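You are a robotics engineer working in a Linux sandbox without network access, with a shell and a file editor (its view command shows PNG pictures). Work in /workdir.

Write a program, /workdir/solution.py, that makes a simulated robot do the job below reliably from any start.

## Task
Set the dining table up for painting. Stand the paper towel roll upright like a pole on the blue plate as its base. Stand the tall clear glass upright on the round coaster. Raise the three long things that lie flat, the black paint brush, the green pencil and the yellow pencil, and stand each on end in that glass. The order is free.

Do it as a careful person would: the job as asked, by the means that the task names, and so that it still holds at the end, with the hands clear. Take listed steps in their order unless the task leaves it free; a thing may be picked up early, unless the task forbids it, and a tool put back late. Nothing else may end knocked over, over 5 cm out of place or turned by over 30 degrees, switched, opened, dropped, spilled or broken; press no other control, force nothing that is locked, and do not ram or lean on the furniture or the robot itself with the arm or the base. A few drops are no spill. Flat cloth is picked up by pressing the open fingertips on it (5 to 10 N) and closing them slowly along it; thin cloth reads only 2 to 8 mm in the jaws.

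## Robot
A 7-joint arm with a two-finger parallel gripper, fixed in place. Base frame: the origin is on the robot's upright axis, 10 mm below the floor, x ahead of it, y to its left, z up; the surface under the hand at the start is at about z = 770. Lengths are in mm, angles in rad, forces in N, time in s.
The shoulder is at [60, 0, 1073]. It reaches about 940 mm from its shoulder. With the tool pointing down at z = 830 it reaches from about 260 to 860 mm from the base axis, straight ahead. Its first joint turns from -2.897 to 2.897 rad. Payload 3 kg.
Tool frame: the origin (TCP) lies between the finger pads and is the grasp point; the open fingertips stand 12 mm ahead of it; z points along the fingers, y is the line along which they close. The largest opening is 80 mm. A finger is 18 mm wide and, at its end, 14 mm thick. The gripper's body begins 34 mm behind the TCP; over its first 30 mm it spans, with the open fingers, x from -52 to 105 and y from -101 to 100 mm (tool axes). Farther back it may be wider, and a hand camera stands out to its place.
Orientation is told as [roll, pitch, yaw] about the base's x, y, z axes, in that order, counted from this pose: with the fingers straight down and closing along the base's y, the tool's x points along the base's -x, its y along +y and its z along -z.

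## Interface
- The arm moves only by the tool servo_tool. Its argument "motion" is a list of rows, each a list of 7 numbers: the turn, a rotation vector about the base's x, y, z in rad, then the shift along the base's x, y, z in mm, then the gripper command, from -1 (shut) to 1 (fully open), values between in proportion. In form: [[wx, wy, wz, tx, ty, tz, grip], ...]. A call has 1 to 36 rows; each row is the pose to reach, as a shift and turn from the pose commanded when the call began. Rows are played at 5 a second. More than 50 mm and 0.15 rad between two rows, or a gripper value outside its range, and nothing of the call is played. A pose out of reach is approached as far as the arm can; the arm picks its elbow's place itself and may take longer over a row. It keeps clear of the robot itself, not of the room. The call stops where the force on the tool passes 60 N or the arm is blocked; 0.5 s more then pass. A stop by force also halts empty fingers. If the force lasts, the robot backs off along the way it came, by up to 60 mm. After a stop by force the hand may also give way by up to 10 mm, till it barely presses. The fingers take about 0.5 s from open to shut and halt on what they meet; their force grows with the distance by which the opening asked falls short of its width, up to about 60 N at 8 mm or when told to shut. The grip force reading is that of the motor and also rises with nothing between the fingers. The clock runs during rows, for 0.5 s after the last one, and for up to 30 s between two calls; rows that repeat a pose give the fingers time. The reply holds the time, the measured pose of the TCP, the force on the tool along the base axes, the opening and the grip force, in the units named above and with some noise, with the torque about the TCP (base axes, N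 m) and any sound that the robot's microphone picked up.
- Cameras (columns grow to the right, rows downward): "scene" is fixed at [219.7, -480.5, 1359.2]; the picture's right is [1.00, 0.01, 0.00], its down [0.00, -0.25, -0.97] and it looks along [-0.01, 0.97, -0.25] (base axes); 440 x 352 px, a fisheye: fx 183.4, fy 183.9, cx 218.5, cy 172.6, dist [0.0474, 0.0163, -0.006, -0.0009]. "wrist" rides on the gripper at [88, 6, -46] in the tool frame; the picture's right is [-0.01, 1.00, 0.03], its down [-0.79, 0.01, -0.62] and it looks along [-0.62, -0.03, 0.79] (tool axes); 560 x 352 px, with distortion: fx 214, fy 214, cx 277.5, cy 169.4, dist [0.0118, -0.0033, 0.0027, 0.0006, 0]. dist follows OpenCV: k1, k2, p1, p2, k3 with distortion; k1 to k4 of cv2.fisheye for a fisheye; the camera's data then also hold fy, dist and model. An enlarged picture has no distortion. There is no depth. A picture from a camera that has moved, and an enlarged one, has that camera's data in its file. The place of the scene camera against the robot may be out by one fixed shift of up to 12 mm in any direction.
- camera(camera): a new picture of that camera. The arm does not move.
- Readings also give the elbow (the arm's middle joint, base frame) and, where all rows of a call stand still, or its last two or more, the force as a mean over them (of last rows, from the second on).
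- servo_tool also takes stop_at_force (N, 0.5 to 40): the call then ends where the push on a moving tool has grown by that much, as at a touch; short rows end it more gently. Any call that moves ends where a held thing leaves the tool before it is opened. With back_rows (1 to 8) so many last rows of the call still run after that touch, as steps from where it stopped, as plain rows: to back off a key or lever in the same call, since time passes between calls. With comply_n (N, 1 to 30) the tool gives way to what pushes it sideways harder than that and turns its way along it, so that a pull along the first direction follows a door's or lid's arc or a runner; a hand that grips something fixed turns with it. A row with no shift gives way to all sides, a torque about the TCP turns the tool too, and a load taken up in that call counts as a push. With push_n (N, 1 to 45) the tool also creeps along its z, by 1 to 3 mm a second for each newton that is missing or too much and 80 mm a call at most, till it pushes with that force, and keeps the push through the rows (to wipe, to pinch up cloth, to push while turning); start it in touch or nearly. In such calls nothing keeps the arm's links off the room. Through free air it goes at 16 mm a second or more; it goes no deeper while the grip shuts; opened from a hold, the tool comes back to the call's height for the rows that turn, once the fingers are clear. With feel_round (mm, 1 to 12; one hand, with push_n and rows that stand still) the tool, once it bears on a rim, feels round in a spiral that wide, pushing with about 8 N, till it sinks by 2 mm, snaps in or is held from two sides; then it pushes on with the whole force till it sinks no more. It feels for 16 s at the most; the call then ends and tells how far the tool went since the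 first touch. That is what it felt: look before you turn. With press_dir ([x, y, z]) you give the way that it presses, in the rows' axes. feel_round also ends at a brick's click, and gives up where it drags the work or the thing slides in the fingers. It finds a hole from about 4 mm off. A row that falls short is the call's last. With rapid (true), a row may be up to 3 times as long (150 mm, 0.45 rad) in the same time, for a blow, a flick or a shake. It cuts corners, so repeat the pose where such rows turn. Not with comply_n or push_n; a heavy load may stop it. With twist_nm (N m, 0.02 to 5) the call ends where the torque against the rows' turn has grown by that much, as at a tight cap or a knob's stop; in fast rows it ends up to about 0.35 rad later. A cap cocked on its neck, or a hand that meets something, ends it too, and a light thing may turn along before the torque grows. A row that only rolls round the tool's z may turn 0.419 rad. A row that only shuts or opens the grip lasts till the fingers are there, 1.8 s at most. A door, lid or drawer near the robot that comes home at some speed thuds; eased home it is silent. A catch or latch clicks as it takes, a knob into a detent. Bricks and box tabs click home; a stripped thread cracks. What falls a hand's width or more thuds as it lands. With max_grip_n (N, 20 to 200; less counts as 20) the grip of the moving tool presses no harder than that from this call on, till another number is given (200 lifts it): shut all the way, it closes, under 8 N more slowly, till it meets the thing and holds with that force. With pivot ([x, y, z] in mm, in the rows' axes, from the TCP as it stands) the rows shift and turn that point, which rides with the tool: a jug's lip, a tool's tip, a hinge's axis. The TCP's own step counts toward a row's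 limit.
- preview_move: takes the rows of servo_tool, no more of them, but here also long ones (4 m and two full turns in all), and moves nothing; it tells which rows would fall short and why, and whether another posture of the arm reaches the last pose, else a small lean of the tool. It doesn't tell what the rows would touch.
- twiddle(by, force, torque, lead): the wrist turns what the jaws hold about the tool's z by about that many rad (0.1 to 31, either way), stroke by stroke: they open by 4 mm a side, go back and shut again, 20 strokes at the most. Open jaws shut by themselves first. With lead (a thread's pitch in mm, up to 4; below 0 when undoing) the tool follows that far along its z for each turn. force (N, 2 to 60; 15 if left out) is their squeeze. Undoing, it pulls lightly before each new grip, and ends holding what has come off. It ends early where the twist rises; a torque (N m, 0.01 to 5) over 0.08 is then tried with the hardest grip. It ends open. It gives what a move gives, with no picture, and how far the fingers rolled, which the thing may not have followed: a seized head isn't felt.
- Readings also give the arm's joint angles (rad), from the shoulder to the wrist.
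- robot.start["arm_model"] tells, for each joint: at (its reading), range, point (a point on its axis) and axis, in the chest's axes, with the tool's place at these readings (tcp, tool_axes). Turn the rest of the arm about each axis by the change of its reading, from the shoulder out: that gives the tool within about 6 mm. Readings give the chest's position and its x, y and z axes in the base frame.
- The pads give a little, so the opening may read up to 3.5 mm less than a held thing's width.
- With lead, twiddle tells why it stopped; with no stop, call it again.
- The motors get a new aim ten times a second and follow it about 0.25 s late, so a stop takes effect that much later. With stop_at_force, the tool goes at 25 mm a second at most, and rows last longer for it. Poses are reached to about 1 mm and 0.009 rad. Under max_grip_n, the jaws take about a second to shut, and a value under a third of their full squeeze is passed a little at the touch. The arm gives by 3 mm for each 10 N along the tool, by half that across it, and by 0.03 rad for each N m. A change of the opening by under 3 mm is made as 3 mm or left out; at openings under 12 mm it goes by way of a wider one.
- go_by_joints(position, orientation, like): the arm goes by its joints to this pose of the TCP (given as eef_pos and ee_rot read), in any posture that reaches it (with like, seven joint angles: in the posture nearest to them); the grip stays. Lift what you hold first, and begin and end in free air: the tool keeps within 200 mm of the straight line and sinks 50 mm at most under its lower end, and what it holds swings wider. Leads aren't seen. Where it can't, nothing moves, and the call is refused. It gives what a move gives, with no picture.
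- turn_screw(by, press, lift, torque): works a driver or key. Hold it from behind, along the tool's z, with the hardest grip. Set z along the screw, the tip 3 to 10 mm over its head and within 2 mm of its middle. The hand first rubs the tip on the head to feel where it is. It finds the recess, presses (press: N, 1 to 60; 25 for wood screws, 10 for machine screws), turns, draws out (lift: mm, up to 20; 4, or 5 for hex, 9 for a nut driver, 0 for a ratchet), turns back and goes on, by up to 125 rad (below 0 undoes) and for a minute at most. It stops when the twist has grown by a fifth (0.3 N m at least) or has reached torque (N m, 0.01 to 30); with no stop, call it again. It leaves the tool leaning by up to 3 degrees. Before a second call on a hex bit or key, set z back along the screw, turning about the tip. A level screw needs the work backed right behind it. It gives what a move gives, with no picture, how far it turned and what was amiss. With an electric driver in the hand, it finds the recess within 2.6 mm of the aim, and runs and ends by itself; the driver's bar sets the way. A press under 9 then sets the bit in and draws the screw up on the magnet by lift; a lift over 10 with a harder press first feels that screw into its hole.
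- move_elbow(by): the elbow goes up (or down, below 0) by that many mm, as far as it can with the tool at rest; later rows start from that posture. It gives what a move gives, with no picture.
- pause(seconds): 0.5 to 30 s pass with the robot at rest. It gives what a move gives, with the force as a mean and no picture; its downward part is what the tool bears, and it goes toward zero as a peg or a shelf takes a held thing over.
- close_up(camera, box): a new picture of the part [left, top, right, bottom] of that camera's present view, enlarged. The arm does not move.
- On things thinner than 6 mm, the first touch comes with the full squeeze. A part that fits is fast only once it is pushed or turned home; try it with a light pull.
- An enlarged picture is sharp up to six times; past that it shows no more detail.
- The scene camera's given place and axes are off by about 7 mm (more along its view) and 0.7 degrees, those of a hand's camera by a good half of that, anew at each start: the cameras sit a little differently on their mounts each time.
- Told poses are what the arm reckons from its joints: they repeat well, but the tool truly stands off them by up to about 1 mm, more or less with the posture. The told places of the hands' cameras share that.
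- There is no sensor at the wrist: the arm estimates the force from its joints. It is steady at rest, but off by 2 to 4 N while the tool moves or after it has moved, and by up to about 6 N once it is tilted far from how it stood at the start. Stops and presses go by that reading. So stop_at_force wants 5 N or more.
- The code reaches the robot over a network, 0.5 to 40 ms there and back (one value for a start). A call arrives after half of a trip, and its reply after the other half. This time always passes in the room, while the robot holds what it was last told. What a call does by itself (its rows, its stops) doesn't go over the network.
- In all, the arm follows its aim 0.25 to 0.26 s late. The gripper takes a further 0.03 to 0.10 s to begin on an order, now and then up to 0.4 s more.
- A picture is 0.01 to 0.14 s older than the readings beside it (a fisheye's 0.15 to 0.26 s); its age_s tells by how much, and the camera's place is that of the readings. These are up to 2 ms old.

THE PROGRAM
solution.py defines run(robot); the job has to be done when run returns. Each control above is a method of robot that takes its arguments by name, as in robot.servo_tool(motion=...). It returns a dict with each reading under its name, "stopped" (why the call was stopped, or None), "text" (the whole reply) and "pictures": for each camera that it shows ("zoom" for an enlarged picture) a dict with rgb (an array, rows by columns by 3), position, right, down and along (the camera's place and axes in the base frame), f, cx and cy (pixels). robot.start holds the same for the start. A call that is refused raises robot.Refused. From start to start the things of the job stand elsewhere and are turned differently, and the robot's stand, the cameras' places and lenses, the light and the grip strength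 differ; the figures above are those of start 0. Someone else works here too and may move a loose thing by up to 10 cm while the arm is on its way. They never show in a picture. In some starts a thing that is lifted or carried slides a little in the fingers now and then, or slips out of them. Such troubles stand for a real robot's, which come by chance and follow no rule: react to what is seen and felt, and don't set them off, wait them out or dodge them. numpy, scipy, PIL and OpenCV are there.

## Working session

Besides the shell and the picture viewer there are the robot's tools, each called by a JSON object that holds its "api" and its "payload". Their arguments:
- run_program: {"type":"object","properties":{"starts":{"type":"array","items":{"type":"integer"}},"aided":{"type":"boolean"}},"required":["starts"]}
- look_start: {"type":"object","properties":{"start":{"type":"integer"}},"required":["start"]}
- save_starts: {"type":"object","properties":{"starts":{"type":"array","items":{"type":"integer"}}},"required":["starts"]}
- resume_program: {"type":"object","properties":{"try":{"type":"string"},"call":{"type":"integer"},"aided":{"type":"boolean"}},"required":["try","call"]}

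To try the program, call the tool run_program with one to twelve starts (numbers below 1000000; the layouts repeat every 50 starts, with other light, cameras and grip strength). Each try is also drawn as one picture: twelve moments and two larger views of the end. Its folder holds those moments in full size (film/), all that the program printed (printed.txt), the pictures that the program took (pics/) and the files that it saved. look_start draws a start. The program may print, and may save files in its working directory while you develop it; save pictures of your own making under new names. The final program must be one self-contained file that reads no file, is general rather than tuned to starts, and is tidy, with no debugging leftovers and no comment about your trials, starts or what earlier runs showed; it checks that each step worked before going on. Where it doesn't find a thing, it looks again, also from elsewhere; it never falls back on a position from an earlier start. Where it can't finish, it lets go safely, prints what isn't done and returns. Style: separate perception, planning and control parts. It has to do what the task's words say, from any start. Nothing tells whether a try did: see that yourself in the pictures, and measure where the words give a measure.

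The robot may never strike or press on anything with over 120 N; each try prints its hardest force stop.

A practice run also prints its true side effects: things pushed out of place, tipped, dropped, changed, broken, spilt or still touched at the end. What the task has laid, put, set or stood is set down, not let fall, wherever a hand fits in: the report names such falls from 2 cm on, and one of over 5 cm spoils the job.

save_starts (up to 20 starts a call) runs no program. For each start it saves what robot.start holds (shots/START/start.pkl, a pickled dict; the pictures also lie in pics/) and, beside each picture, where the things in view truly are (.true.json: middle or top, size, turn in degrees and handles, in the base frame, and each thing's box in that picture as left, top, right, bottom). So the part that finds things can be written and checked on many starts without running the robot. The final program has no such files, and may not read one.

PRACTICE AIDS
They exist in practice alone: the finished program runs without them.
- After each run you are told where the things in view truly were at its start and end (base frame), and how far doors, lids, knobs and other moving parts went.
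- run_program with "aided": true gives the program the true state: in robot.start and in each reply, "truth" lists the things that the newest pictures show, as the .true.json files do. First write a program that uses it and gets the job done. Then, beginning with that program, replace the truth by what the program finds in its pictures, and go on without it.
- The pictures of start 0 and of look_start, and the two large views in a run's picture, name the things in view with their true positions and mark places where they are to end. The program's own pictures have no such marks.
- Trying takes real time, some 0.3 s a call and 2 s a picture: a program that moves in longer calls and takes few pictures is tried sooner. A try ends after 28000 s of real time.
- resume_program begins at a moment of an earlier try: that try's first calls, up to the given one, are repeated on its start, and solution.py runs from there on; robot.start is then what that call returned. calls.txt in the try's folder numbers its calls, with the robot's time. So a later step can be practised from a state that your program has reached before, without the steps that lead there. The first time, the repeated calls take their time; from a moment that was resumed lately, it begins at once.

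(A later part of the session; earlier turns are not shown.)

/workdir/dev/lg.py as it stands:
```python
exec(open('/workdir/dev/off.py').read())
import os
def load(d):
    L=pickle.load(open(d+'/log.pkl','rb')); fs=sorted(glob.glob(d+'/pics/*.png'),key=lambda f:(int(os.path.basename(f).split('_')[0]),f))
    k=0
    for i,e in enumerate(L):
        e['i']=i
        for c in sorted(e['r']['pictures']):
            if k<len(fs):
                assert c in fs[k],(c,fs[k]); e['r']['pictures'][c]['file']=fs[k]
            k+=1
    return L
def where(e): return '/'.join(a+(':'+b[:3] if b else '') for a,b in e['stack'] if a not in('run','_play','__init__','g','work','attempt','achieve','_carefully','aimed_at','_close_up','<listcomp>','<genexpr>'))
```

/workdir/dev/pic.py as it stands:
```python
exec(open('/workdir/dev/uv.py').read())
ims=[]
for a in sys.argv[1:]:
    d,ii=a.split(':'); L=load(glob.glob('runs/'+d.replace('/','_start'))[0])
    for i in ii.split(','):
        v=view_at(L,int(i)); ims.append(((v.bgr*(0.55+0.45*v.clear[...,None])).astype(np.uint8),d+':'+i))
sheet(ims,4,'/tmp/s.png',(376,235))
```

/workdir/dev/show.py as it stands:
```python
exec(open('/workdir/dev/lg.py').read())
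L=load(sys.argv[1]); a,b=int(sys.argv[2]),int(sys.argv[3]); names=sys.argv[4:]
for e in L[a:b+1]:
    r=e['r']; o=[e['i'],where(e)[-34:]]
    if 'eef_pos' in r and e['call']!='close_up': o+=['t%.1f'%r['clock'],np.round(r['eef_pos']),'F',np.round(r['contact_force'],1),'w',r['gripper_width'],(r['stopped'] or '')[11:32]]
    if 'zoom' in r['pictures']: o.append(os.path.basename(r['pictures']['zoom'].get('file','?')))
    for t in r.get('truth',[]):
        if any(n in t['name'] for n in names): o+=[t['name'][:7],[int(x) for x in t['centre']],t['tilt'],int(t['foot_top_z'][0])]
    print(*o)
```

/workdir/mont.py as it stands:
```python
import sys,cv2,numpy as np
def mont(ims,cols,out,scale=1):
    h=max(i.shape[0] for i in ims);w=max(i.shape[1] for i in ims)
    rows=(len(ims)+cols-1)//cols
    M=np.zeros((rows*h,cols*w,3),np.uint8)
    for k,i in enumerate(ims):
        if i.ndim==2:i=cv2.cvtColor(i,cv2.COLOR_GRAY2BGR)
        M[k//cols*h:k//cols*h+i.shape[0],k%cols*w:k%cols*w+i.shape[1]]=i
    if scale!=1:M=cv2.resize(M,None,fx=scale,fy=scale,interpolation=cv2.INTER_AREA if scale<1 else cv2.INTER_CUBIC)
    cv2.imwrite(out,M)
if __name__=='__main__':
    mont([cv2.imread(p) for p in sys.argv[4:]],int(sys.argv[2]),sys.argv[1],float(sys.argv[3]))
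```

```bash
cd /workdir && export OMP_NUM_THREADS=1 OPENBLAS_NUM_THREADS=1 && python dev/show.py runs/044_start529 203 226; python dev/pic.py 044/525:77,81,97 044/529:201,225,238 044/518:77; grep -h "roll_is_lifted" runs/03[89]*/dbg.txt runs/044*/dbg.txt | awk '{print $(NF-3), $(NF-2)}' | head -0;  grep "roll_is_lifted" runs/03[5-9]*/dbg.txt runs/044*/dbg.txt | sed 's/runs.//; s/dbg.txt//; s/search towel roll<roll_is_lifted//' | awk '{print $1,$2}' | tr '\n' ';'
```

```text
203 :bru/_fingers_to_table/move/follow t319.5 [ 207. -378.  779.] F [-0.8  0.1  0.9] w 72.2 
204 ove_stick:bru/_take_stick:bru/grip t320.8 [ 207. -378.  779.] F [-1.3  0.2  0.7] w 49.5 
205 ck:bru/_take_stick:bru/move/follow t322.4 [ 207. -377.  839.] F [ 0.6 -0.1  0.4] w 49.5 
206 r:gla/look_at:gla/travel/_swing_to t324.5 [ 204. -390.  937.] F [-2.7  0.  -0.6] w 49.5 
207 r:gla/look_at:gla/travel/_swing_to t326.5 [ 232. -626. 1208.] F [-0.3 -0.5 -1.2] w 49.1 
208 ook_at:gla/travel/_swing_to/follow t329.9 [ 496. -624. 1192.] F [-0.8 -0.3 -1.5] w 49.1 
209 ook_at:gla/travel/_swing_to/follow t332.2 [ 526. -684. 1129.] F [-0.5 -1.1 -1.5] w 49.1 
210 recover:bru/holds_something t333.7 [ 526. -684. 1130.] F [-1.3  0.  -0.6] w 49.1 
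211 recover:bru/_lay_aside:bru/follow t334.6 [ 525. -683. 1149.] F [-2.8  0.1 -0.2] w 49.1 
212 _stick:bru/travel/_swing_to/follow t340.0 [ 708. -579. 1300.] F [ 0.1 -0.6 -0.1] w 49.1 
213 ru/_lay_stick:bru/travel/_swing_to t343.3 [ 720.  -61. 1230.] F [-0.4  0.3  0.4] w 49.1 
214 ru/_lay_stick:bru/travel/_swing_to t345.5 [ 603. -295.  838.] F [-1.1 -1.3  0.2] w 49.1 
215 bru/_lay_stick:bru/touch_down/feel t348.2 [ 603. -295.  800.] F [-1.3 -0.9 -0.1] w 49.1 row 11: the force on 
216 u/_lay_stick:bru/touch_down/follow t349.6 [ 602. -296.  803.] F [-0.6  0.4  0.3] w 49.1 
217 bru/_lay_stick:bru/touch_down/feel t350.7 [ 602. -297.  799.] F [-1.9 -0.1  1.4] w 49.1 row 3: the force on t
218 lay_stick:bru/_release:bru/open_to t351.8 [ 601. -298.  800.] F [-1.1  0.   0.5] w 55.4 
219 lay_stick:bru/_release:bru/open_to t352.7 [ 601. -298.  800.] F [-1.  -0.3  0.6] w 63.2 
220 ru/_lay_stick:bru/_withdraw/follow t354.2 [ 602. -297.  859.] F [-1.   1.3  0.5] w 63.2 
221 u/_lay_stick:bru/_withdraw/open_to t355.3 [ 602. -297.  859.] F [-0.8  1.1  0.2] w 80.0 
222 recover:bru/holds_something t356.8 [ 602. -297.  859.] F [-0.7  1.1  0.1] w 80.0 
223 recover:bru/_withdraw/follow t358.3 [ 601. -297.  919.] F [-1.  -0.4  0.8] w 80.0 
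224 r:bru/look_at:bru/travel/_swing_to t359.6 [ 604. -238. 1031.] F [-0.8  0.3  1.6] w 80.0 
225 d_near:bru/look_at:bru/view_of:bru 261_zoom.png
226 ke_stick:bru/_approach:bru/open_to t361.2 [ 604. -239. 1031.] F [-0.7 -0.1  2.1] w 72.2 
037_start476/:91 0.00;037_start477/:79 0.00;037_start478/:69 0.00;037_start479/:412 0.00;037_start479/:434 0.00;037_start480/:72 0.00;037_start481/:72 0.00;037_start482/:70 0.00;037_start483/:97 0.00;037_start484/:135 0.00;037_start485/:70 0.00;037_start486/:85 0.00;037_start487/:69 0.00;038_start479/:92 0.00;038_start479/:112 0.00;038_start484/:76 0.00;038_start488/:69 0.00;038_start488/:114 0.00;038_start489/:75 0.00;038_start490/:86 0.00;038_start491/:84 0.00;038_start492/:89 0.00;038_start493/:69 0.00;038_start494/:70 0.00;038_start495/:68 0.08;038_start496/:73 0.00;038_start497/:88 0.00;039_start498/:78 0.00;039_start498/:98 0.00;039_start499/:96 0.00;039_start500/:81 0.00;039_start501/:75 0.00;039_start502/:78 0.00;039_start503/:71 0.00;039_start504/:69 0.00;039_start505/:93 0.00;039_start506/:76 0.00;039_start506/:97 0.00;039_start507/:92 0.00;039_start508/:87 0.00;039_start509/:78 0.00;044_start518/:74 0.00;044_start519/:69 0.00;044_start520/:73 0.00;044_start521/:77 0.00;044_start522/:70 0.00;044_start523/:76 0.00;044_start523/:104 0.00;044_start523/:127 0.00;044_start524/:83 0.00;044_start525/:77 0.28;044_start525/:81 0.32;044_start525/:85 0.31;044_start525/:89 0.28;044_start525/:93 0.29;044_start525/:97 0.28;044_start526/:96 0.00;044_start527/:81 0.00;044_start528/:69 0.00;044_start529/:87 0.00;044_start529/:107 0.00;Traceback (most recent call last):
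  File "/workdir/dev/pic.py", line 6, in <module>
    v=view_at(L,int(i)); ims.append(((v.bgr*(0.55+0.45*v.clear[...,None])).astype(np.uint8),d+':'+i))
  File "<string>", line 7, in view_at
KeyError: 'zoom'
```

View /tmp/s.png

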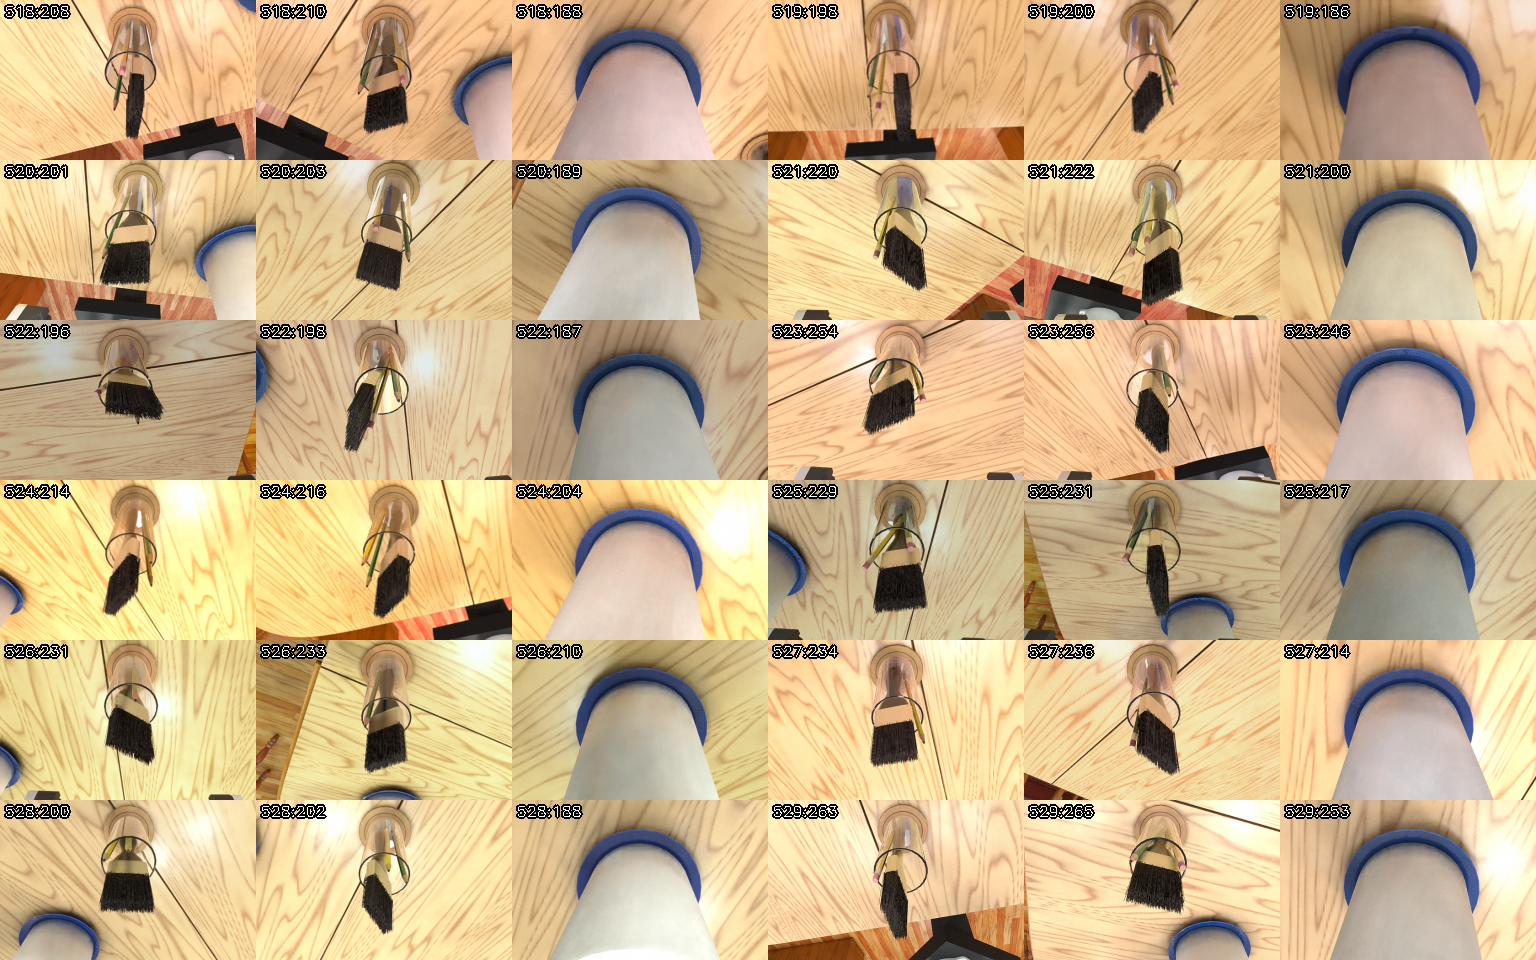

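```bash
cd /workdir && export OMP_NUM_THREADS=1 OPENBLAS_NUM_THREADS=1 && python dev/pic.py 044/525:77,81,97 044/518:74 044/529:225,238; cat dev/uv.py; sed -n 205,212p runs/044_start529/calls.txt | cut -c1-300; grep -n "Refused\|refus" runs/044_start529/calls.txt | head; cat dev/rec.py
```

```text
exec(open('/workdir/dev/lg.py').read())
from mont import mont
cv2.setNumThreads(1)
def world_at(e):
    w=e['world']; return World(w['table'],{n:Thing(*t[:2]) for n,t in w['things'].items()},dict(w['standing']),set(),w['outline'],w.get('wood'))
def view_at(L,i):
    e=L[i]; p=dict(e['r']['pictures']['zoom']); bgr=cv2.imread(p['file']); p['rgb']=bgr[...,::-1]; v=View(p,Pose(*e['world']['corr'])); v.bgr=bgr
    r=next(x['r'] for x in L[i::-1] if x['call']!='close_up')
    class A: width=r['gripper_width']; load=e['world']['load']; pose=tool_pose(r)
    return Scout(A,None,None,None)._past_hand(v)
def zooms(L,*keys): return [e['i'] for e in L if e['call']=='close_up' and 'file' in e['r']['pictures']['zoom'] and all(k in where(e) for k in keys)]
def sheet(ims,cols,f,size=(380,340)):
    o=[]
    for im,t in ims:
        k=min(size[0]/im.shape[1],size[1]/im.shape[0]); r=cv2.resize(im,None,fx=k,fy=k,interpolation=cv2.INTER_AREA); c=np.zeros((size[1],size[0],3),np.uint8); c[:r.shape[0],:r.shape[1]]=r[:size[1],:size[0]]
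        cv2.putText(c,t,(4,16),0,.5,(0,0,0),3); cv2.putText(c,t,(4,16),0,.5,(255,255,255),1); o.append(c)
    o+=[0*o[0]]*(-len(o)%cols); cv2.imwrite(f,np.vstack([np.hstack(o[i:i+cols]) for i in range(0,len(o),cols)]))
205 322.4 s servo_tool
206 324.5 s go_by_joints
207 326.5 s go_by_joints
208 329.9 s servo_tool
209 332.2 s servo_tool
210 333.7 s pause
211 334.6 s servo_tool
212 340.0 s servo_tool

# ---- development recorder ----
import pickle as _pickle, sys as _sys, time as _time
class _Rec:
    def __init__(s,robot):
        s._r=robot; s.start=robot.start; s.Refused=robot.Refused; s.log=[]; s._add('start',{},robot.start)
    def _add(s,name,kw,r):
        f=_sys._getframe(2); st=[]; w=None
        while f:
            if f.f_code.co_filename.endswith('solution.py'):
                st.append((f.f_code.co_name,f.f_locals.get('name') if isinstance(f.f_locals.get('name'),str) else None))
                if f.f_code.co_name=='work':
                    j=f.f_locals['self']; W=j.world
                    w=dict(table=W.table,things={n:(t.xy,t.heading) for n,t in W.things.items()},standing=dict(W.standing),outline=W.outline,wood=W.wood,corr=tuple(j.scout.eyes.correction),load=j.arm.load,tilt=j.hold and j.hold.tilt)
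            f=f.f_back
        r={k:v for k,v in r.items() if k!='text'}
        r['pictures']={c:{a:b for a,b in p.items() if a!='rgb'} for c,p in r.get('pictures',{}).items()}
        s.log.append(dict(call=name,kw=kw,r=r,stack=st[::-1],world=w))
    def __getattr__(s,name):
        def f(**kw):
            try: r=getattr(s._r,name)(**kw)
            except s.Refused as e:
                raise
            s._add(name,kw,r); return r
        return f
def _fmt(x):
    if isinstance(x,Thing): return '(%.1f %.1f h%.0f)'%(*x.xy,np.degrees(x.heading))
    if isinstance(x,Move): return 'Move(c%.1f h%.0f t%.2f)'%(x.cost,np.degrees(x.heading),x.tilt)
    if isinstance(x,Pose): return str(np.round(x.p,1))
    if isinstance(x,tuple): return ' '.join(map(_fmt,x))
    if isinstance(x,np.ndarray): return str(np.round(x).astype(int).tolist()) if x.size<7 else ''
    if isinstance(x,(float,np.floating)): return '%.2f'%x
    return str(x)
_run=run
def run(robot):
    rec=_Rec(robot); t=_time.time(); out=open('dbg.txt','w'); G=globals()
    def traced(f,label,after=None):
        def g(*a,**k):
            r=f(*a,**k)
            if _sys._getframe(1).f_code.co_name!='<genexpr>':
                out.write('%d %s %s<%s %s\n'%(len(rec.log)-1,label,' '.join(x for x in a if isinstance(x,str)),_sys._getframe(1).f_code.co_name,_fmt(after(*a) if after else r))); out.flush()
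            return r
        return g
    for n in ('search','still_there','search_in_glass','calibrate','droop'): G[n]=traced(G[n],n)
    G['print']=traced(print,'PRINT',lambda *a:str(a[-1]))
    Arm.touch_down=traced(Arm.touch_down,'touch'); Arm.grip=traced(Arm.grip,'grip',lambda s,f:s.width); Arm.travel=traced(Arm.travel,'travel'); Arm.carry=traced(Arm.carry,'carried')
    try: _run(rec)
    finally:
        _pickle.dump(rec.log,open('log.pkl','wb')); out.write('real %.0f s, cpu %.0f s\n'%(_time.time()-t,_time.process_time())); out.flush()
```

View /tmp/s.png

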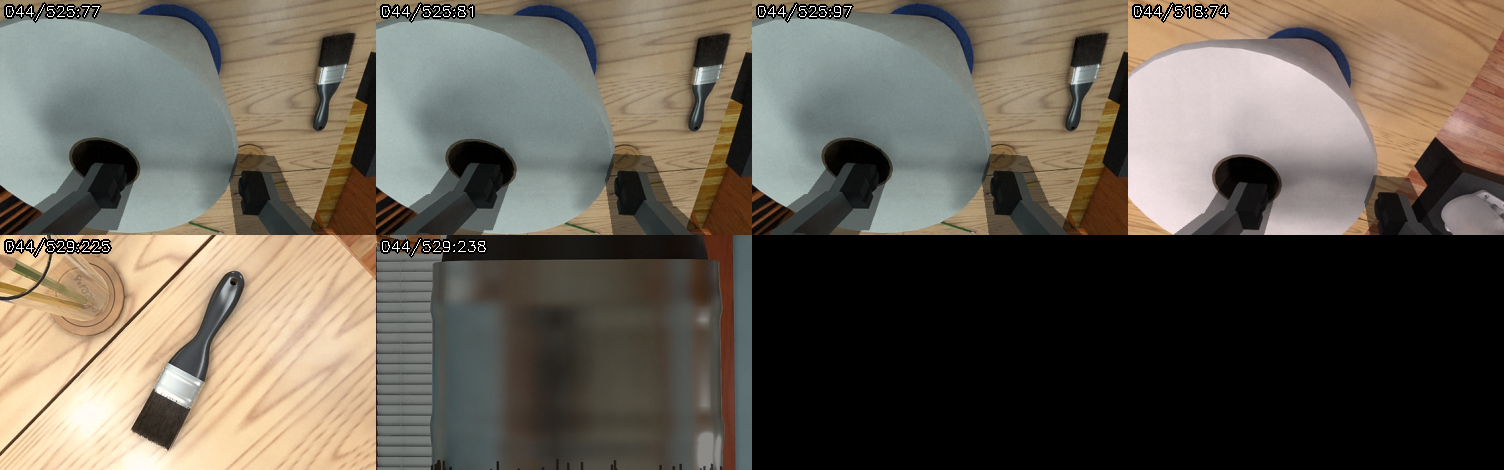

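```bash
cd /workdir && cat src/1_head.py src/2_perception.py
```

```text
"""Set the dining table up for painting.

The towel roll goes onto the plate, the glass onto the coaster, and the two pencils and the
brush are stood in the glass.  Lengths are in mm, angles in rad, forces in N.

Parts: the things and geometry, perception, planning, control, the job.
"""
import copy
import heapq
import itertools
from dataclasses import dataclass, field, replace
from typing import NamedTuple

import cv2
import numpy as np
from scipy import ndimage, optimize
from scipy.spatial.transform import Rotation

# ======================================================================================
# The things and geometry
# ======================================================================================

ROLL, PLATE, GLASS, COASTER = "towel roll", "plate", "glass", "coaster"
BRUSH, GREEN, YELLOW = "brush", "green pencil", "yellow pencil"
PENCILS = (GREEN, YELLOW)
STICKS = (GREEN, YELLOW, BRUSH)
BASE_OF = {ROLL: PLATE, GLASS: COASTER}

RADIUS = {ROLL: 80.0, PLATE: 100.0, GLASS: 35.0, COASTER: 48.0}
HEIGHT = {ROLL: 279.0, PLATE: 21.0, GLASS: 140.0, COASTER: 7.0,
          BRUSH: 17.0, GREEN: 7.6, YELLOW: 7.6}
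LENGTH = {BRUSH: 220.0, GREEN: 172.0, YELLOW: 172.0}
SEAT = {PLATE: 14.0, COASTER: 7.0}      # height at which a base carries its load
CENTRED = {ROLL: 20.0, GLASS: 12.0}     # how far each may stand off the middle of its base
CORE_RADIUS = 19.5                      # of the hole in the roll's card tube
RING = {GLASS: 34.5, COASTER: 37.1}     # radius of the dark line that each of them shows
GLASS_FLOOR = 9.0                       # thickness of the glass's bottom
GLASS_FOOT = 29.0                       # and its radius
# The brush's half width along its length, from the bristles' end to the handle's end.
BRUSH_OUTLINE = np.array([[-108, 26.5], [-14, 25], [5, 19.5], [21, 13], [33, 10], [45, 11],
                          [69, 15], [85, 15.5], [101, 14], [109, 10], [114, 2]], float)
FERRULE = (-52.0, -14.0)                # where the brush's metal band begins and ends
PAINTED = 135.0                         # length of a pencil's coloured part
SPREAD = {BRUSH: 80.0, GREEN: 45.0, YELLOW: 45.0}   # how far each may lean out of the glass

UP = np.array([0.0, 0.0, 1.0])
CORNERS = np.array(list(itertools.product((-1.0, 1.0), repeat=3)))
SHOULDER = np.array([60.0, 0.0, 1073.0])
TOOL_AT_ZERO = np.diag([-1.0, 1.0, -1.0])
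ROUGH_TABLE = 770.0


def turn(vector):
    """Rotation matrix of a rotation vector."""
    return Rotation.from_rotvec(vector).as_matrix()


def turn_between(start, end):
    """Rotation vector, in base axes, that takes the axes `start` to `end`."""
    return Rotation.from_matrix(end @ np.swapaxes(start, -1, -2)).as_rotvec()


def level(heading):
    """Horizontal unit vector."""
    return np.array([np.cos(heading), np.sin(heading), 0.0])


def at_height(xy, z):
    return np.array([xy[0], xy[1], z], float)


def bearing(xy):
    """Direction in which the shoulder sees a place."""
    return float(np.arctan2(xy[1] - SHOULDER[1], xy[0] - SHOULDER[0]))


def wrapped(angle):
    return (angle + np.pi) % (2 * np.pi) - np.pi


def distance(a, b):
    """Horizontal distance."""
    return float(np.hypot(a[0] - b[0], a[1] - b[1]))


def circle(radius, count=24):
    """Points of a level circle round the origin."""
    return np.array([radius * level(a) for a in np.linspace(0, 2 * np.pi, count, endpoint=False)])


def hand_axes(heading, tilt):
    """Tool axes with the fingers down and the camera on the side of `heading`; then the
    fingers lean towards `heading` by `tilt`."""
    return turn([0, 0, heading]) @ turn([0, -tilt, 0]) @ np.diag([1.0, -1.0, -1.0])


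class Pose(NamedTuple):
    """A place and axes (the columns of R) in the base frame."""
    p: np.ndarray
    R: np.ndarray

    def shifted(self, by):
        return Pose(self.p + by, self.R)

    def raised(self, by):
        return self.shifted(by * UP)

    def carrying(self, other):
        """The pose in the base frame of `other`, which is given in this one's frame."""
        return Pose(self.to_base(other.p), self.R @ other.R)

    def to_base(self, points):
        return np.asarray(points) @ self.R.T + self.p

    def to_own(self, points):
        return (np.asarray(points) - self.p) @ self.R


def tool_pose(reading):
    R = Rotation.from_euler("xyz", reading["ee_rot"]).as_matrix() @ TOOL_AT_ZERO
    return Pose(np.array(reading["eef_pos"], float), R)


def steps_along(poses, stride, swing):
    """Poses along the straight legs from poses[0] on, at most `stride` and `swing` apart."""
    steps = []
    for a, b in zip(poses, poses[1:]):
        shift, twist = b.p - a.p, turn_between(a.R, b.R)
        count = int(np.ceil(max(np.linalg.norm(shift) / stride,
                                np.linalg.norm(twist) / swing, 1e-6)))
        steps += [Pose(a.p + shift * k / count, turn(twist * k / count) @ a.R)
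                  for k in range(1, count + 1)]
    return steps


@dataclass
class Thing:
    """Where a thing is: its middle and, for a lying one, its direction (for the brush, towards
    the handle's end)."""
    xy: np.ndarray
    heading: float = 0.0


@dataclass
class World:
    """What is known of the table and the things on it."""
    table: float
    things: dict = field(default_factory=dict)
    standing: dict = field(default_factory=dict)   # ends of the sticks, from the glass's foot
    lifted: set = field(default_factory=set)       # sticks that were taken off the table
    outline: np.ndarray = None                     # of the part of the table top that was seen
    wood: np.ndarray = None                        # the table top's colour

    def off_base(self, name):
        """How far a thing is from the middle of its base, if it has one and both are known."""
        if not {name, BASE_OF.get(name)} <= set(self.things):
            return np.inf
        return distance(self.things[name].xy, self.things[BASE_OF[name]].xy)

    def is_centred(self, name):
        return self.off_base(name) < CENTRED[name]

    def overlaps_base(self, name):
        return name in BASE_OF and self.off_base(name) < RADIUS[name] + RADIUS[BASE_OF[name]] - 8

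    def foot_of(self, name):
        seat = SEAT[BASE_OF[name]] if self.overlaps_base(name) else 0.0
        return at_height(self.things[name].xy, self.table + seat)

    def top_of(self, name):
        return self.foot_of(name) + HEIGHT[name] * UP

    def with_thing(self, name, thing):
        return replace(self, things={**self.things, name: thing})

    def with_placed(self, name):
        """This world with the roll or the glass on its base."""
        return self.with_thing(name, self.things[BASE_OF[name]])

    def with_upright(self, name):
        """This world with a stick standing in the middle of the glass."""
        ends = np.outer([GLASS_FLOOR, GLASS_FLOOR + LENGTH[name]], UP)
        return replace(self, standing={**self.standing, name: ends})

    def solid_of(self, name, spare=3.0):
        """Points round a standing thing and what stands in it."""
        foot, ring = self.foot_of(name), circle(RADIUS[name] + spare)
        inside = [circle(SPREAD[stick]) + LENGTH[stick] * UP
                  for stick in self.standing if name == GLASS]
        return foot + np.vstack([ring, ring + HEIGHT[name] * UP, *inside])

    def inside_table(self, xy):
        """How far a place lies inside the table's edge."""
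        return cv2.pointPolygonTest(self.outline, (float(xy[0]), float(xy[1])), True)

    def table_bearing(self):
        """Direction of the middle of the table's part that is in reach."""
        arc = SHOULDER + circle(600.0, 120)
        depth = np.array([self.inside_table(place) for place in arc])
        return bearing(arc[depth >= min(depth.max(), 0)].mean(0))


class Trouble(Exception):
    """A step did not go as planned."""


class NoWay(Trouble):
    """The arm can't get there without touching something."""


# ======================================================================================
# Perception
# ======================================================================================

AS_TOLD = Pose(np.zeros(3), np.eye(3))
GOOD_FIT = 0.5          # from this fit on (1 is perfect) a thing counts as found
IN_GLASS_FIT = 0.35     # the same for a stick that is seen through the glass
# Middle, length and half width of a held stick's straight part that is in the camera's view.
STRAIGHT_PART = {BRUSH: (-32.0, 32.0, 24.3), GREEN: (-9.0, 42.0, 3.2), YELLOW: (-9.0, 42.0, 3.2)}


def camera_pose(picture):
    axes = np.column_stack([picture["right"], picture["down"], picture["along"]])
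    return Pose(np.array(picture["position"], float), Rotation.from_matrix(axes).as_matrix())


def hand_solids(opening):
    """Corners of the convex parts of the hand that its camera can see, in the tool frame."""
    finger = [[(x, y, z) for x in (-13, 13) for y, z in part]
              for part in ([(-3, 17), (18, 17), (-3, -14), (19, -14)],
                           [(0, -10), (20, -10), (10, -50), (36, -34), (36, -50)])]
    solids = [(np.array(part) + [0, opening / 2, 0]) * [1, side, 1]
              for part in finger for side in (-1, 1)]
    return solids + [np.array(list(itertools.product((-54, 34), (-104, 104), (-36, -60))))]


class Grid(NamedTuple):
    """A level raster: x runs along its rows and y down its columns."""
    corner: np.ndarray
    step: float
    size: tuple

    @classmethod
    def covering(cls, places, margin, step):
        places = np.reshape(places, (-1, 2))
        size = (np.ptp(places, axis=0) + 2 * margin) / step
        return cls(places.min(0) - margin, step, (int(size[0]) + 1, int(size[1]) + 1))

    def place(self, cells):
        return self.corner + self.step * np.asarray(cells)

    def near(self, outline, margin):
        """Which cells lie within the margin of a convex outline."""
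        outside = np.ones(self.size[::-1], np.uint8)
        corners = (np.reshape(outline, (-1, 2)) - self.corner) / self.step
        cv2.fillConvexPoly(outside, np.int32(np.rint(corners)), 0)
        return cv2.distanceTransform(outside, cv2.DIST_L2, 5) * self.step <= margin


class View:
    """A picture without distortion, in logarithmic colours, and where it was taken from."""

    def __init__(self, picture, correction=AS_TOLD):
        self.colour = np.log(np.asarray(picture["rgb"], np.float32) + 12)
        self.lens = np.array([[picture["f"], 0, picture["cx"]],
                              [0, picture.get("fy", picture["f"]), picture["cy"]], [0, 0, 1]])
        self.told = camera_pose(picture)
        self.pose = self.told.carrying(correction)
        self.clear = np.ones(self.colour.shape[:2], np.float32)

    def pixels(self, points):
        seen = self.pose.to_own(points) @ self.lens.T
        centre, depth = self.lens[:2, 2], seen[..., 2:]
        return centre + (seen[..., :2] - depth * centre) / np.maximum(depth, 2.0)

    def without(self, solids):
        """This view, leaving out what some convex solids cover."""
        view = copy.copy(self)
        view.clear = self.clear.copy()
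        for solid in solids:
            ahead = solid[self.pose.to_own(solid)[:, 2] > 0]
            if len(ahead):
                cv2.fillConvexPoly(view.clear, cv2.convexHull(np.int32(self.pixels(ahead))), 0)
        return view

    def sample(self, image, points):
        """Values of an image of this view's size at points in the room."""
        columns, rows = np.moveaxis(self.pixels(points), -1, 0)
        return ndimage.map_coordinates(image, [rows, columns], order=1)

    def sees(self, points):
        return self.sample(self.clear, points) > 0.99

    def from_above(self, image, grid, z):
        """The image laid onto a level plane, and how finely each cell is seen (0: not at all)."""
        plane = np.column_stack([[grid.step, 0, 0], [0, grid.step, 0],
                                 at_height(grid.corner, z) - self.pose.p])
        mapping = self.lens @ self.pose.R.T @ plane
        rows, columns = np.indices(self.clear.shape, np.float32)
        a, b, c = np.float32(-self.pose.R[2] @ np.linalg.inv(self.lens))
        fall = a * columns + b * rows + c
        fineness = fall * np.float32(self.lens[0, 0] / max(self.pose.p[2] - z, 1.0))
        flags = cv2.INTER_LINEAR | cv2.WARP_INVERSE_MAP
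        return (cv2.warpPerspective(image, mapping, grid.size, None, flags, cv2.BORDER_REPLICATE),
                cv2.warpPerspective(self.clear * (fall > 0.25) * fineness, mapping, grid.size,
                                    None, flags))


class Eyes:
    """Takes views with the hand's camera."""

    def __init__(self, robot):
        self.robot = robot
        self.whole = View(robot.start["pictures"]["wrist"])
        tool, camera = tool_pose(robot.start), self.whole.told
        self.mount = Pose(tool.to_own(camera.p), tool.R.T @ camera.R)
        self.correction = AS_TOLD
        self.size = np.array(self.whole.clear.shape[::-1])

    def field(self, tool):
        """The camera's field of view at a pose of the tool."""
        view = copy.copy(self.whole)
        view.pose = tool.carrying(self.mount)
        return view

    def _close_up(self, low, high):
        reply = self.robot.close_up(camera="wrist", box=[int(edge) for edge in (*low, *high)])
        return View(reply["pictures"]["zoom"], self.correction)

    def quarters(self):
        """Four enlarged views that cover the whole field."""
        corners = np.array(list(itertools.product((0.0, 0.48), repeat=2)))
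        return [self._close_up(low * self.size, (low + 0.52) * self.size) for low in corners]

    def aimed_at(self, tool, points):
        """An enlarged view of the points."""
        pixels = self.field(tool).pixels(points)
        low = np.clip(pixels.min(0), 0, self.size - 120)
        return self._close_up(low, np.clip(pixels.max(0), low + 120, self.size))


def blurred(image, sigma):
    return cv2.GaussianBlur(image, (0, 0), sigma)


def brightness(view):
    return view.colour.mean(-1)


def colours_at(views, points):
    """All colours that the views show at some points."""
    return np.vstack([np.column_stack([view.sample(view.colour[..., channel], points)
                                       for channel in range(3)])[view.sees(points)]
                      for view in views])


# ---- the table's height and the camera's true place ----------------------------------------

def grain_matches(views, table, search):
    """Spots of the wood's grain found in two views: both views' numbers and the two rays."""
    outwards = [SHOULDER + 600 * level(bearing(view.pose.p)) for view in views]
    grid, half = Grid.covering(np.array(outwards)[:, :2], 500.0, 2.0), 10
    wide = half + int(search / grid.step)
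    plans = []
    for view in views:
        plan, fineness = view.from_above(brightness(view), grid, table)
        plan = np.clip(128 + 700 * (plan - blurred(plan, 4)), 0, 255).astype(np.uint8)
        plans.append((plan, cv2.erode(np.uint8(fineness > 0.45), np.ones((2 * wide + 3,) * 2),
< truncated lines 369-468 >
...   """The cells of a square filter, as complex numbers in mm from its middle."""
    line = step * np.arange(-int(reach / step) - 1, int(reach / step) + 2)
    return line + 1j * line[:, None]


def filtered(image, kernel):
    return cv2.filter2D(np.float32(image), -1, np.float32(kernel), borderType=cv2.BORDER_CONSTANT)


def known_mean(plan, known, kernel, least):
    """Mean of what is known under a kernel round each cell; it fades where less than the
    share `least` is known."""
    kernel = kernel / kernel.sum()
    return filtered(plan * known, kernel) / np.maximum(filtered(known, kernel), least)


def band_mean(plan, known, step, inner, outer):
    radius = np.abs(offsets(outer, step))
    band = ramp(radius, inner - step, inner) - ramp(radius, outer, outer + step)
    return known_mean(plan, known, band, 0.15)


def edge_map(plan, known, step, radius):
    """For each cell, how well a feature (0 to 1) ends at a circle round it (up to 1)."""
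    inside = band_mean(2 * plan - 1, known, step, radius - 6, radius - 0.5)
    outside = band_mean(1 - 2 * plan, known, step, radius + 0.5, radius + 6)
    return np.sqrt(np.maximum(inside, 0) * np.maximum(outside, 0))


def ring_map(views, grid, z, radii):
    """For each cell, how clearly the views show a thin dark ring with one of these radii round
    it (up to 1)."""
    total = weight = 0.0
    for view in views:
        plan, fineness = view.from_above(brightness(view), grid, z)
        fineness = np.minimum(cv2.erode(fineness, np.ones((3, 3))), 1.0) ** 2
        plan = blurred(plan, 1.0)
        bend = np.stack([cv2.Sobel(plan, -1, 2, 0) - cv2.Sobel(plan, -1, 0, 2),
                         2 * cv2.Sobel(plan, -1, 1, 1)])
        total = total + bend * (fineness / (cv2.magnitude(*bend) + 0.04))
        weight = weight + fineness
    cells, fits = offsets(max(radii) + grid.step, grid.step), []
    for radius in radii:
        ring = ramp(np.abs(np.abs(cells) - radius), grid.step, 0)
        ring = ring / ring.sum() * np.exp(2j * np.angle(cells))
        fits.append((filtered(total[0], ring.real) + filtered(total[1], ring.imag))
                    / np.hypot(filtered(weight, np.abs(ring)), 0.2))
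    return np.max(fits, 0)


def round_thing_map(views, name, grid, z):
    """For each cell, how well the views show the thing's top there, at the height z."""
    if name in RING:
        doubt = np.linspace(-1.8, 1.8, 7) if name == GLASS else np.zeros(1)
        return ring_map(views, grid, z, RING[name] + doubt)
    if name == PLATE:
        return edge_map(*mosaic(views, blueness, grid, z), grid.step, RADIUS[PLATE])
    dark, known = mosaic(views, lambda view: ramp(brightness(view), 4.8, 4.3), grid, z)
    paper = band_mean(1 - dark, known, grid.step, CORE_RADIUS + 6, RADIUS[ROLL] - 8)
    return edge_map(dark, known, grid.step, CORE_RADIUS) ** 1.4 * ramp(paper, 0.6, 0.85)


def roll_body_map(views, grid, table, area):
    """For each cell, how far all views agree on a pale column standing there."""
    plan, known = mosaic(views, coolness, grid, table)
    wood = min(np.percentile(np.append(plan[area & (known > 0)], 0.0), 40), -0.1)

    def paleness(view):
        return (ramp(coolness(view), 0.85 * wood, 0.5 * wood) * (1 - blueness(view))
                * ramp(brightness(view), 4.2, 4.6) - 0.5)

    layers = [mosaic(views, paleness, grid, table + height) for height in (5, 40, 90, 160, 250)]
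    return (np.mean([band_mean(*layer, grid.step, 0.0, RADIUS[ROLL]) for layer in layers], 0) * 1.4
            - band_mean(*layers[0], grid.step, RADIUS[ROLL] + 6, RADIUS[ROLL] + 30) * 0.6)


def painted(paints, width):
    """Where all paint features stand out in stripes under `width` cells wide (0 to 1)."""
    patch = np.ones((int(width / 2) * 2 + 1,) * 2)
    stripes = [cv2.morphologyEx(paint, cv2.MORPH_TOPHAT, patch) for paint in paints]
    return ramp(np.min(stripes, 0), 0.06, 0.24)


def blackness(view):
    red = view.colour[..., 0]
    return ramp(np.float32(np.percentile(red[::4, ::4], 70)) - red, 0.3, 0.9)


def stick_plan(views, name, grid, table):
    """Where a lying stick's colour shows (0 to 1), and where that is known."""
    z = table + 0.6 * HEIGHT[name]
    if name == BRUSH:
        return mosaic(views, blackness, grid, z)
    paints, (known, _) = zip(*(mosaic(views, paint, grid, z) for paint in paints_of(name)))
    return painted(np.where(known, paints, 9), 15 / grid.step), known


def stick_pattern(name, cells):
    """Weights of the places (along + 1j * across) at which the stick's colour should show,
    and of some parts round them in which it should not."""
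    along, across = cells.real, cells.imag
    if name == BRUSH:
        ends = np.maximum(BRUSH_OUTLINE[0, 0] - along, along - BRUSH_OUTLINE[-1, 0])
        outside = np.maximum(np.abs(across) - np.interp(along, *BRUSH_OUTLINE.T), ends)
        band = (FERRULE[0] < along) & (along < FERRULE[1])
        parts = [(outside < 0) & ~band, ((outside > 0) | band) & (outside < 10)]
    else:
        half = PAINTED / 2
        boxes = [(0, 0, half, 3), (0, -7, half, 2.5), (0, 7, half, 2.5),
                 (-half - 20, 0, 20, 3), (half + 20, 0, 20, 3)]
        parts = [(np.abs(along - x) < long) & (np.abs(across - y) < wide)
                 for x, y, long, wide in boxes]
    return np.array([part / part.sum() for part in parts])


def fit_stick(views, name, table, guess, share=0.9):
    """How well a stick fits near a guess (up to 1), and its place.  The fit fades where less
    than that share of the stick is in view."""
    grid = Grid.covering(guess.xy, LENGTH[name] / 2 + 45, 0.8)
    plan, known = stick_plan(views, name, grid, table)
    images = blurred(plan * known, 1.0), blurred(known, 1.0)
    cells = offsets(LENGTH[name] / 2 + 22, 1.3)
    pattern = stick_pattern(name, cells)
    cells, pattern = cells[pattern.any(0)], pattern[:, pattern.any(0)]

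    def misfit(change):
        places = cells * np.exp(1j * (guess.heading + change[2] / 60))
        u, v = guess.xy + change[:2] - grid.corner
        where = np.array([places.imag + v, places.real + u]) / grid.step
        shown, seen = (pattern @ ndimage.map_coordinates(image, where, order=1) for image in images)
        inside, *around = shown / np.maximum(seen, [share] + [0.2] * (len(seen) - 1))
        return (np.mean(around) + max(around)) / 2 - inside

    best = optimize.minimize(misfit, np.zeros(3), method="Nelder-Mead", options={
        "initial_simplex": np.vstack([np.zeros(3), 3 * np.eye(3)]), "xatol": 0.05, "fatol": 1e-4})
    return -best.fun, Thing(guess.xy + best.x[:2], guess.heading + best.x[2] / 60)


def whole_pencil(views, table, paint):
    """The pencil whose painted part lies as `paint`: its middle is nearer to the eraser."""
    way = level(paint.heading)
    ends = (at_height(paint.xy, table + 4)
            + np.multiply.outer(np.outer([1, -1], PAINTED / 2 + np.arange(3, 20)), way))
    cool = sum(view.sample(coolness(view), ends).mean(1) * view.sees(ends).all() for view in views)
    return Thing(paint.xy + 4.5 * np.sign(cool[0] - cool[1]) * way[:2], paint.heading)


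def sides_off_wood(views, world, name, thing):
    """How many sides of a lying stick show anything but the bare table top (0 to 2)."""
    line = (at_height(thing.xy, world.table)
            + np.outer(np.arange(-70, 70, 3), level(thing.heading)))
    aside = (37.0 if name == BRUSH else 14.0) * level(thing.heading + np.pi / 2)
    sides = 0.0
    for colours in (colours_at(views, line + aside), colours_at(views, line - aside)):
        if len(colours) > 10:
            change = colours - world.wood
            tint, shade = np.linalg.norm(np.diff(change), axis=1), change.mean(1)
            sides += ramp(np.median(np.hypot(tint, 0.35 * shade)), 0.16, 0.3)
    return sides


def search_stick(views, world, name, grid, area):
    """The best fit of a lying stick in an area, and its place.  Edges of furniture resemble
    a pencil, but have no table top on both sides."""
    def judged(fit, thing):
        doubt = 0.08 if name == BRUSH else 0.22
        return fit - doubt * sides_off_wood(views, world, name, thing), thing

    plan, known = stick_plan(views, name, grid, world.table)
    cells = offsets(LENGTH[name] / 2 + 22, grid.step)
    found = []
    for heading in np.arange(72) * np.pi / (36 if name == BRUSH else 72):
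        inside, *around = stick_pattern(name, cells * np.exp(-1j * heading))
        fit, cell = peak(area * filtered(plan * known, inside - np.mean(around, 0)))
        found.append(judged(fit, Thing(grid.place(cell), heading)))
    fit, thing = fit_stick(views, name, world.table, best_of(found)[1])
    return judged(fit, thing if name == BRUSH else whole_pencil(views, world.table, thing))


def best_of(found):
    return max(found, key=lambda pair: pair[0])


def screens(world, name):
    """The solids that may hide a thing or be taken for it."""
    others = {ROLL: [], PLATE: [ROLL], GLASS: [ROLL], COASTER: [ROLL, PLATE]}
    solids = [world.solid_of(other) for other in others.get(name, [ROLL, PLATE, GLASS])
              if other in world.things]
    if name == COASTER and GLASS in world.things:
        solids.append(np.vstack([world.top_of(GLASS) + circle(RADIUS[GLASS] + 4),
                                 world.foot_of(GLASS) + circle(GLASS_FOOT)]))
    return solids


def search(views, world, name, outline, margin):
    """How well a thing fits at its likeliest place within `margin` of an outline, and that
    place."""
    views = [view.without(screens(world, name)) for view in views]
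    wide = np.ptp(np.reshape(outline, (-1, 2)), axis=0).max() + 2 * margin > 600
    step = 2.0 if name in STICKS else 1.5 if wide else 1.0
    grid = Grid.covering(outline, margin + RADIUS.get(name, 110.0) + 15, step)
    area = grid.near(outline, margin)
    if name in STICKS:
        return search_stick(views, world, name, grid, area)
    if name in RING and ROLL in world.things:
        area &= ~grid.near(world.things[ROLL].xy + circle(RADIUS[ROLL])[:, :2], 25.0)
    foot = world.foot_of(name)[2] if name in world.things else world.table
    fit, cell = peak(area * round_thing_map(views, name, grid, foot + HEIGHT[name]))
    return fit, Thing(grid.place(cell))


def find_near(views, world, name, margin):
    """A thing within `margin` of where it was last known to be, or None."""
    fit, thing = search(views, world, name, world.things[name].xy, margin)
    return thing if fit > GOOD_FIT else None


def find_on_table(views, world, name, margin=80.0):
    """A thing within `margin` of what was seen of the table, or None.  The roll's place is only
    rough."""
    if name == ROLL:
        grid = Grid.covering(world.outline, margin + 170.0, 6.0)
        places = grid.place(np.dstack(np.meshgrid(*map(range, grid.size))))
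        area = (grid.near(world.outline, margin + 40.0)
                & (np.linalg.norm(places - SHOULDER[:2], axis=-1) < 1020.0))
        fit, cell = peak(area * roll_body_map(views, grid, world.table, area))
        thing = Thing(grid.place(cell))
    else:
        fit, thing = search(views, world, name, world.outline, margin)
    return thing if fit > GOOD_FIT else None


def still_there(view, world, name):
    """Whether a thing under the hand is where it was, as far as the hand lets that be seen."""
    last = world.things[name]
    if name not in STICKS:
        thing = find_near([view], world, name, 40.0)
        return thing is not None and distance(thing.xy, last.xy) < RADIUS[name] / 7
    view = view.without(screens(world, name))
    line = np.outer(np.linspace(-0.4, 0.4, 20) * LENGTH[name], level(last.heading))
    if view.sees(world.top_of(name) + line).mean() < 0.35:
        return True
    fit, thing = fit_stick([view], name, world.table, last, 0.45)
    along, across, _ = turn([0, 0, -last.heading]) @ at_height(thing.xy - last.xy, 0)
    return (fit > 0.8 * GOOD_FIT and abs(along) < 25 and abs(across) < 9
            and abs(thing.heading - last.heading) < 0.08)


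def straightest_edge(view, pose, length):
    """The ends of the straightest edge that runs within about 2 mm of a pose's x axis."""
    along, across = np.linspace(-length / 2, length / 2, 60), np.arange(-110, 110) * 0.02
    strip = pose.to_base(np.dstack(np.broadcast_arrays(along[:, None], across, 0.0)))
    light = blurred(np.exp(2 * view.colour), 1.0)
    colours = np.dstack([view.sample(light[..., channel], strip) for channel in range(3)])
    change = np.linalg.norm(ndimage.gaussian_filter1d(colours, 4, axis=1, order=1), axis=-1)
    crests = (change == ndimage.maximum_filter1d(change, 21, axis=1)) * change / (change + 60)
    slants = np.linspace(-0.05, 0.05, 161)
    columns = np.arange(len(across)) + np.outer(slants, along)[..., None] / 0.02
    cells = np.broadcast_arrays(np.arange(len(along))[:, None], columns)
    fits = ndimage.map_coordinates(ndimage.gaussian_filter1d(crests, 2), cells, order=1).mean(1)
    slant, column = np.unravel_index(np.argmax(fits), fits.shape)
    return pose.to_base([(x, across[column] + slants[slant] * x, 0) for x in along[[0, -1]]])


def droop(view, name, stick):
    """The angle by which a held stick hangs lower than in the pose `stick`, from the point
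    towards which its two edges converge."""
    middle, length, half = STRAIGHT_PART[name]
    sides = stick.to_base([(middle, y, 0.35 * HEIGHT[name]) for y in (-half, half)])
    normals = [np.cross(*(straightest_edge(view, Pose(side, stick.R), length) - view.pose.p))
               for side in sides]
    ahead, _, up = np.cross(*normals) @ stick.R
    return float(np.arctan2(-up * np.sign(ahead), abs(ahead)))


def search_in_glass(views, world, name):
    """How well a stick fits standing in the glass, and its ends from the glass's foot."""
    foot = world.foot_of(GLASS)
    lows = np.vstack([circle(0, 1), circle(8, 6), circle(15, 12), circle(22, 18)])
    rims = np.vstack([circle(0, 1), circle(10, 12), circle(20, 24), circle(29.5, 48)])
    ways = rims - lows[:, None] + (HEIGHT[GLASS] - GLASS_FLOOR) * UP
    ways /= np.linalg.norm(ways, axis=-1, keepdims=True)
    lows = np.broadcast_to(lows[:, None] + GLASS_FLOOR * UP, ways.shape).reshape(-1, 3)
    ways = ways.reshape(-1, 3)
    coloured = np.r_[20:120:8, 172:216:4] if name == BRUSH else np.r_[26:150:6]
    points = foot + lows[:, None] + coloured[:, None] * ways[:, None]
    shown = seen = 0.0
    for view in views:
        fineness = view.lens[0, 0] / view.pose.to_own(world.top_of(GLASS))[2]
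        image = (blackness(view) if name == BRUSH else
                 painted([blurred(paint(view), 0.8) for paint in paints_of(name)], 16 * fineness))
        shown = shown + view.sample(blurred(image, 1.5 * fineness) * view.clear, points).mean(1)
        seen = seen + view.sample(view.clear, points).mean(1)
    fits = shown / np.maximum(seen, 0.7 * len(views))
    best = np.argmax(fits)
    return fits[best], lows[best] + np.outer([0, LENGTH[name]], ways[best])
```

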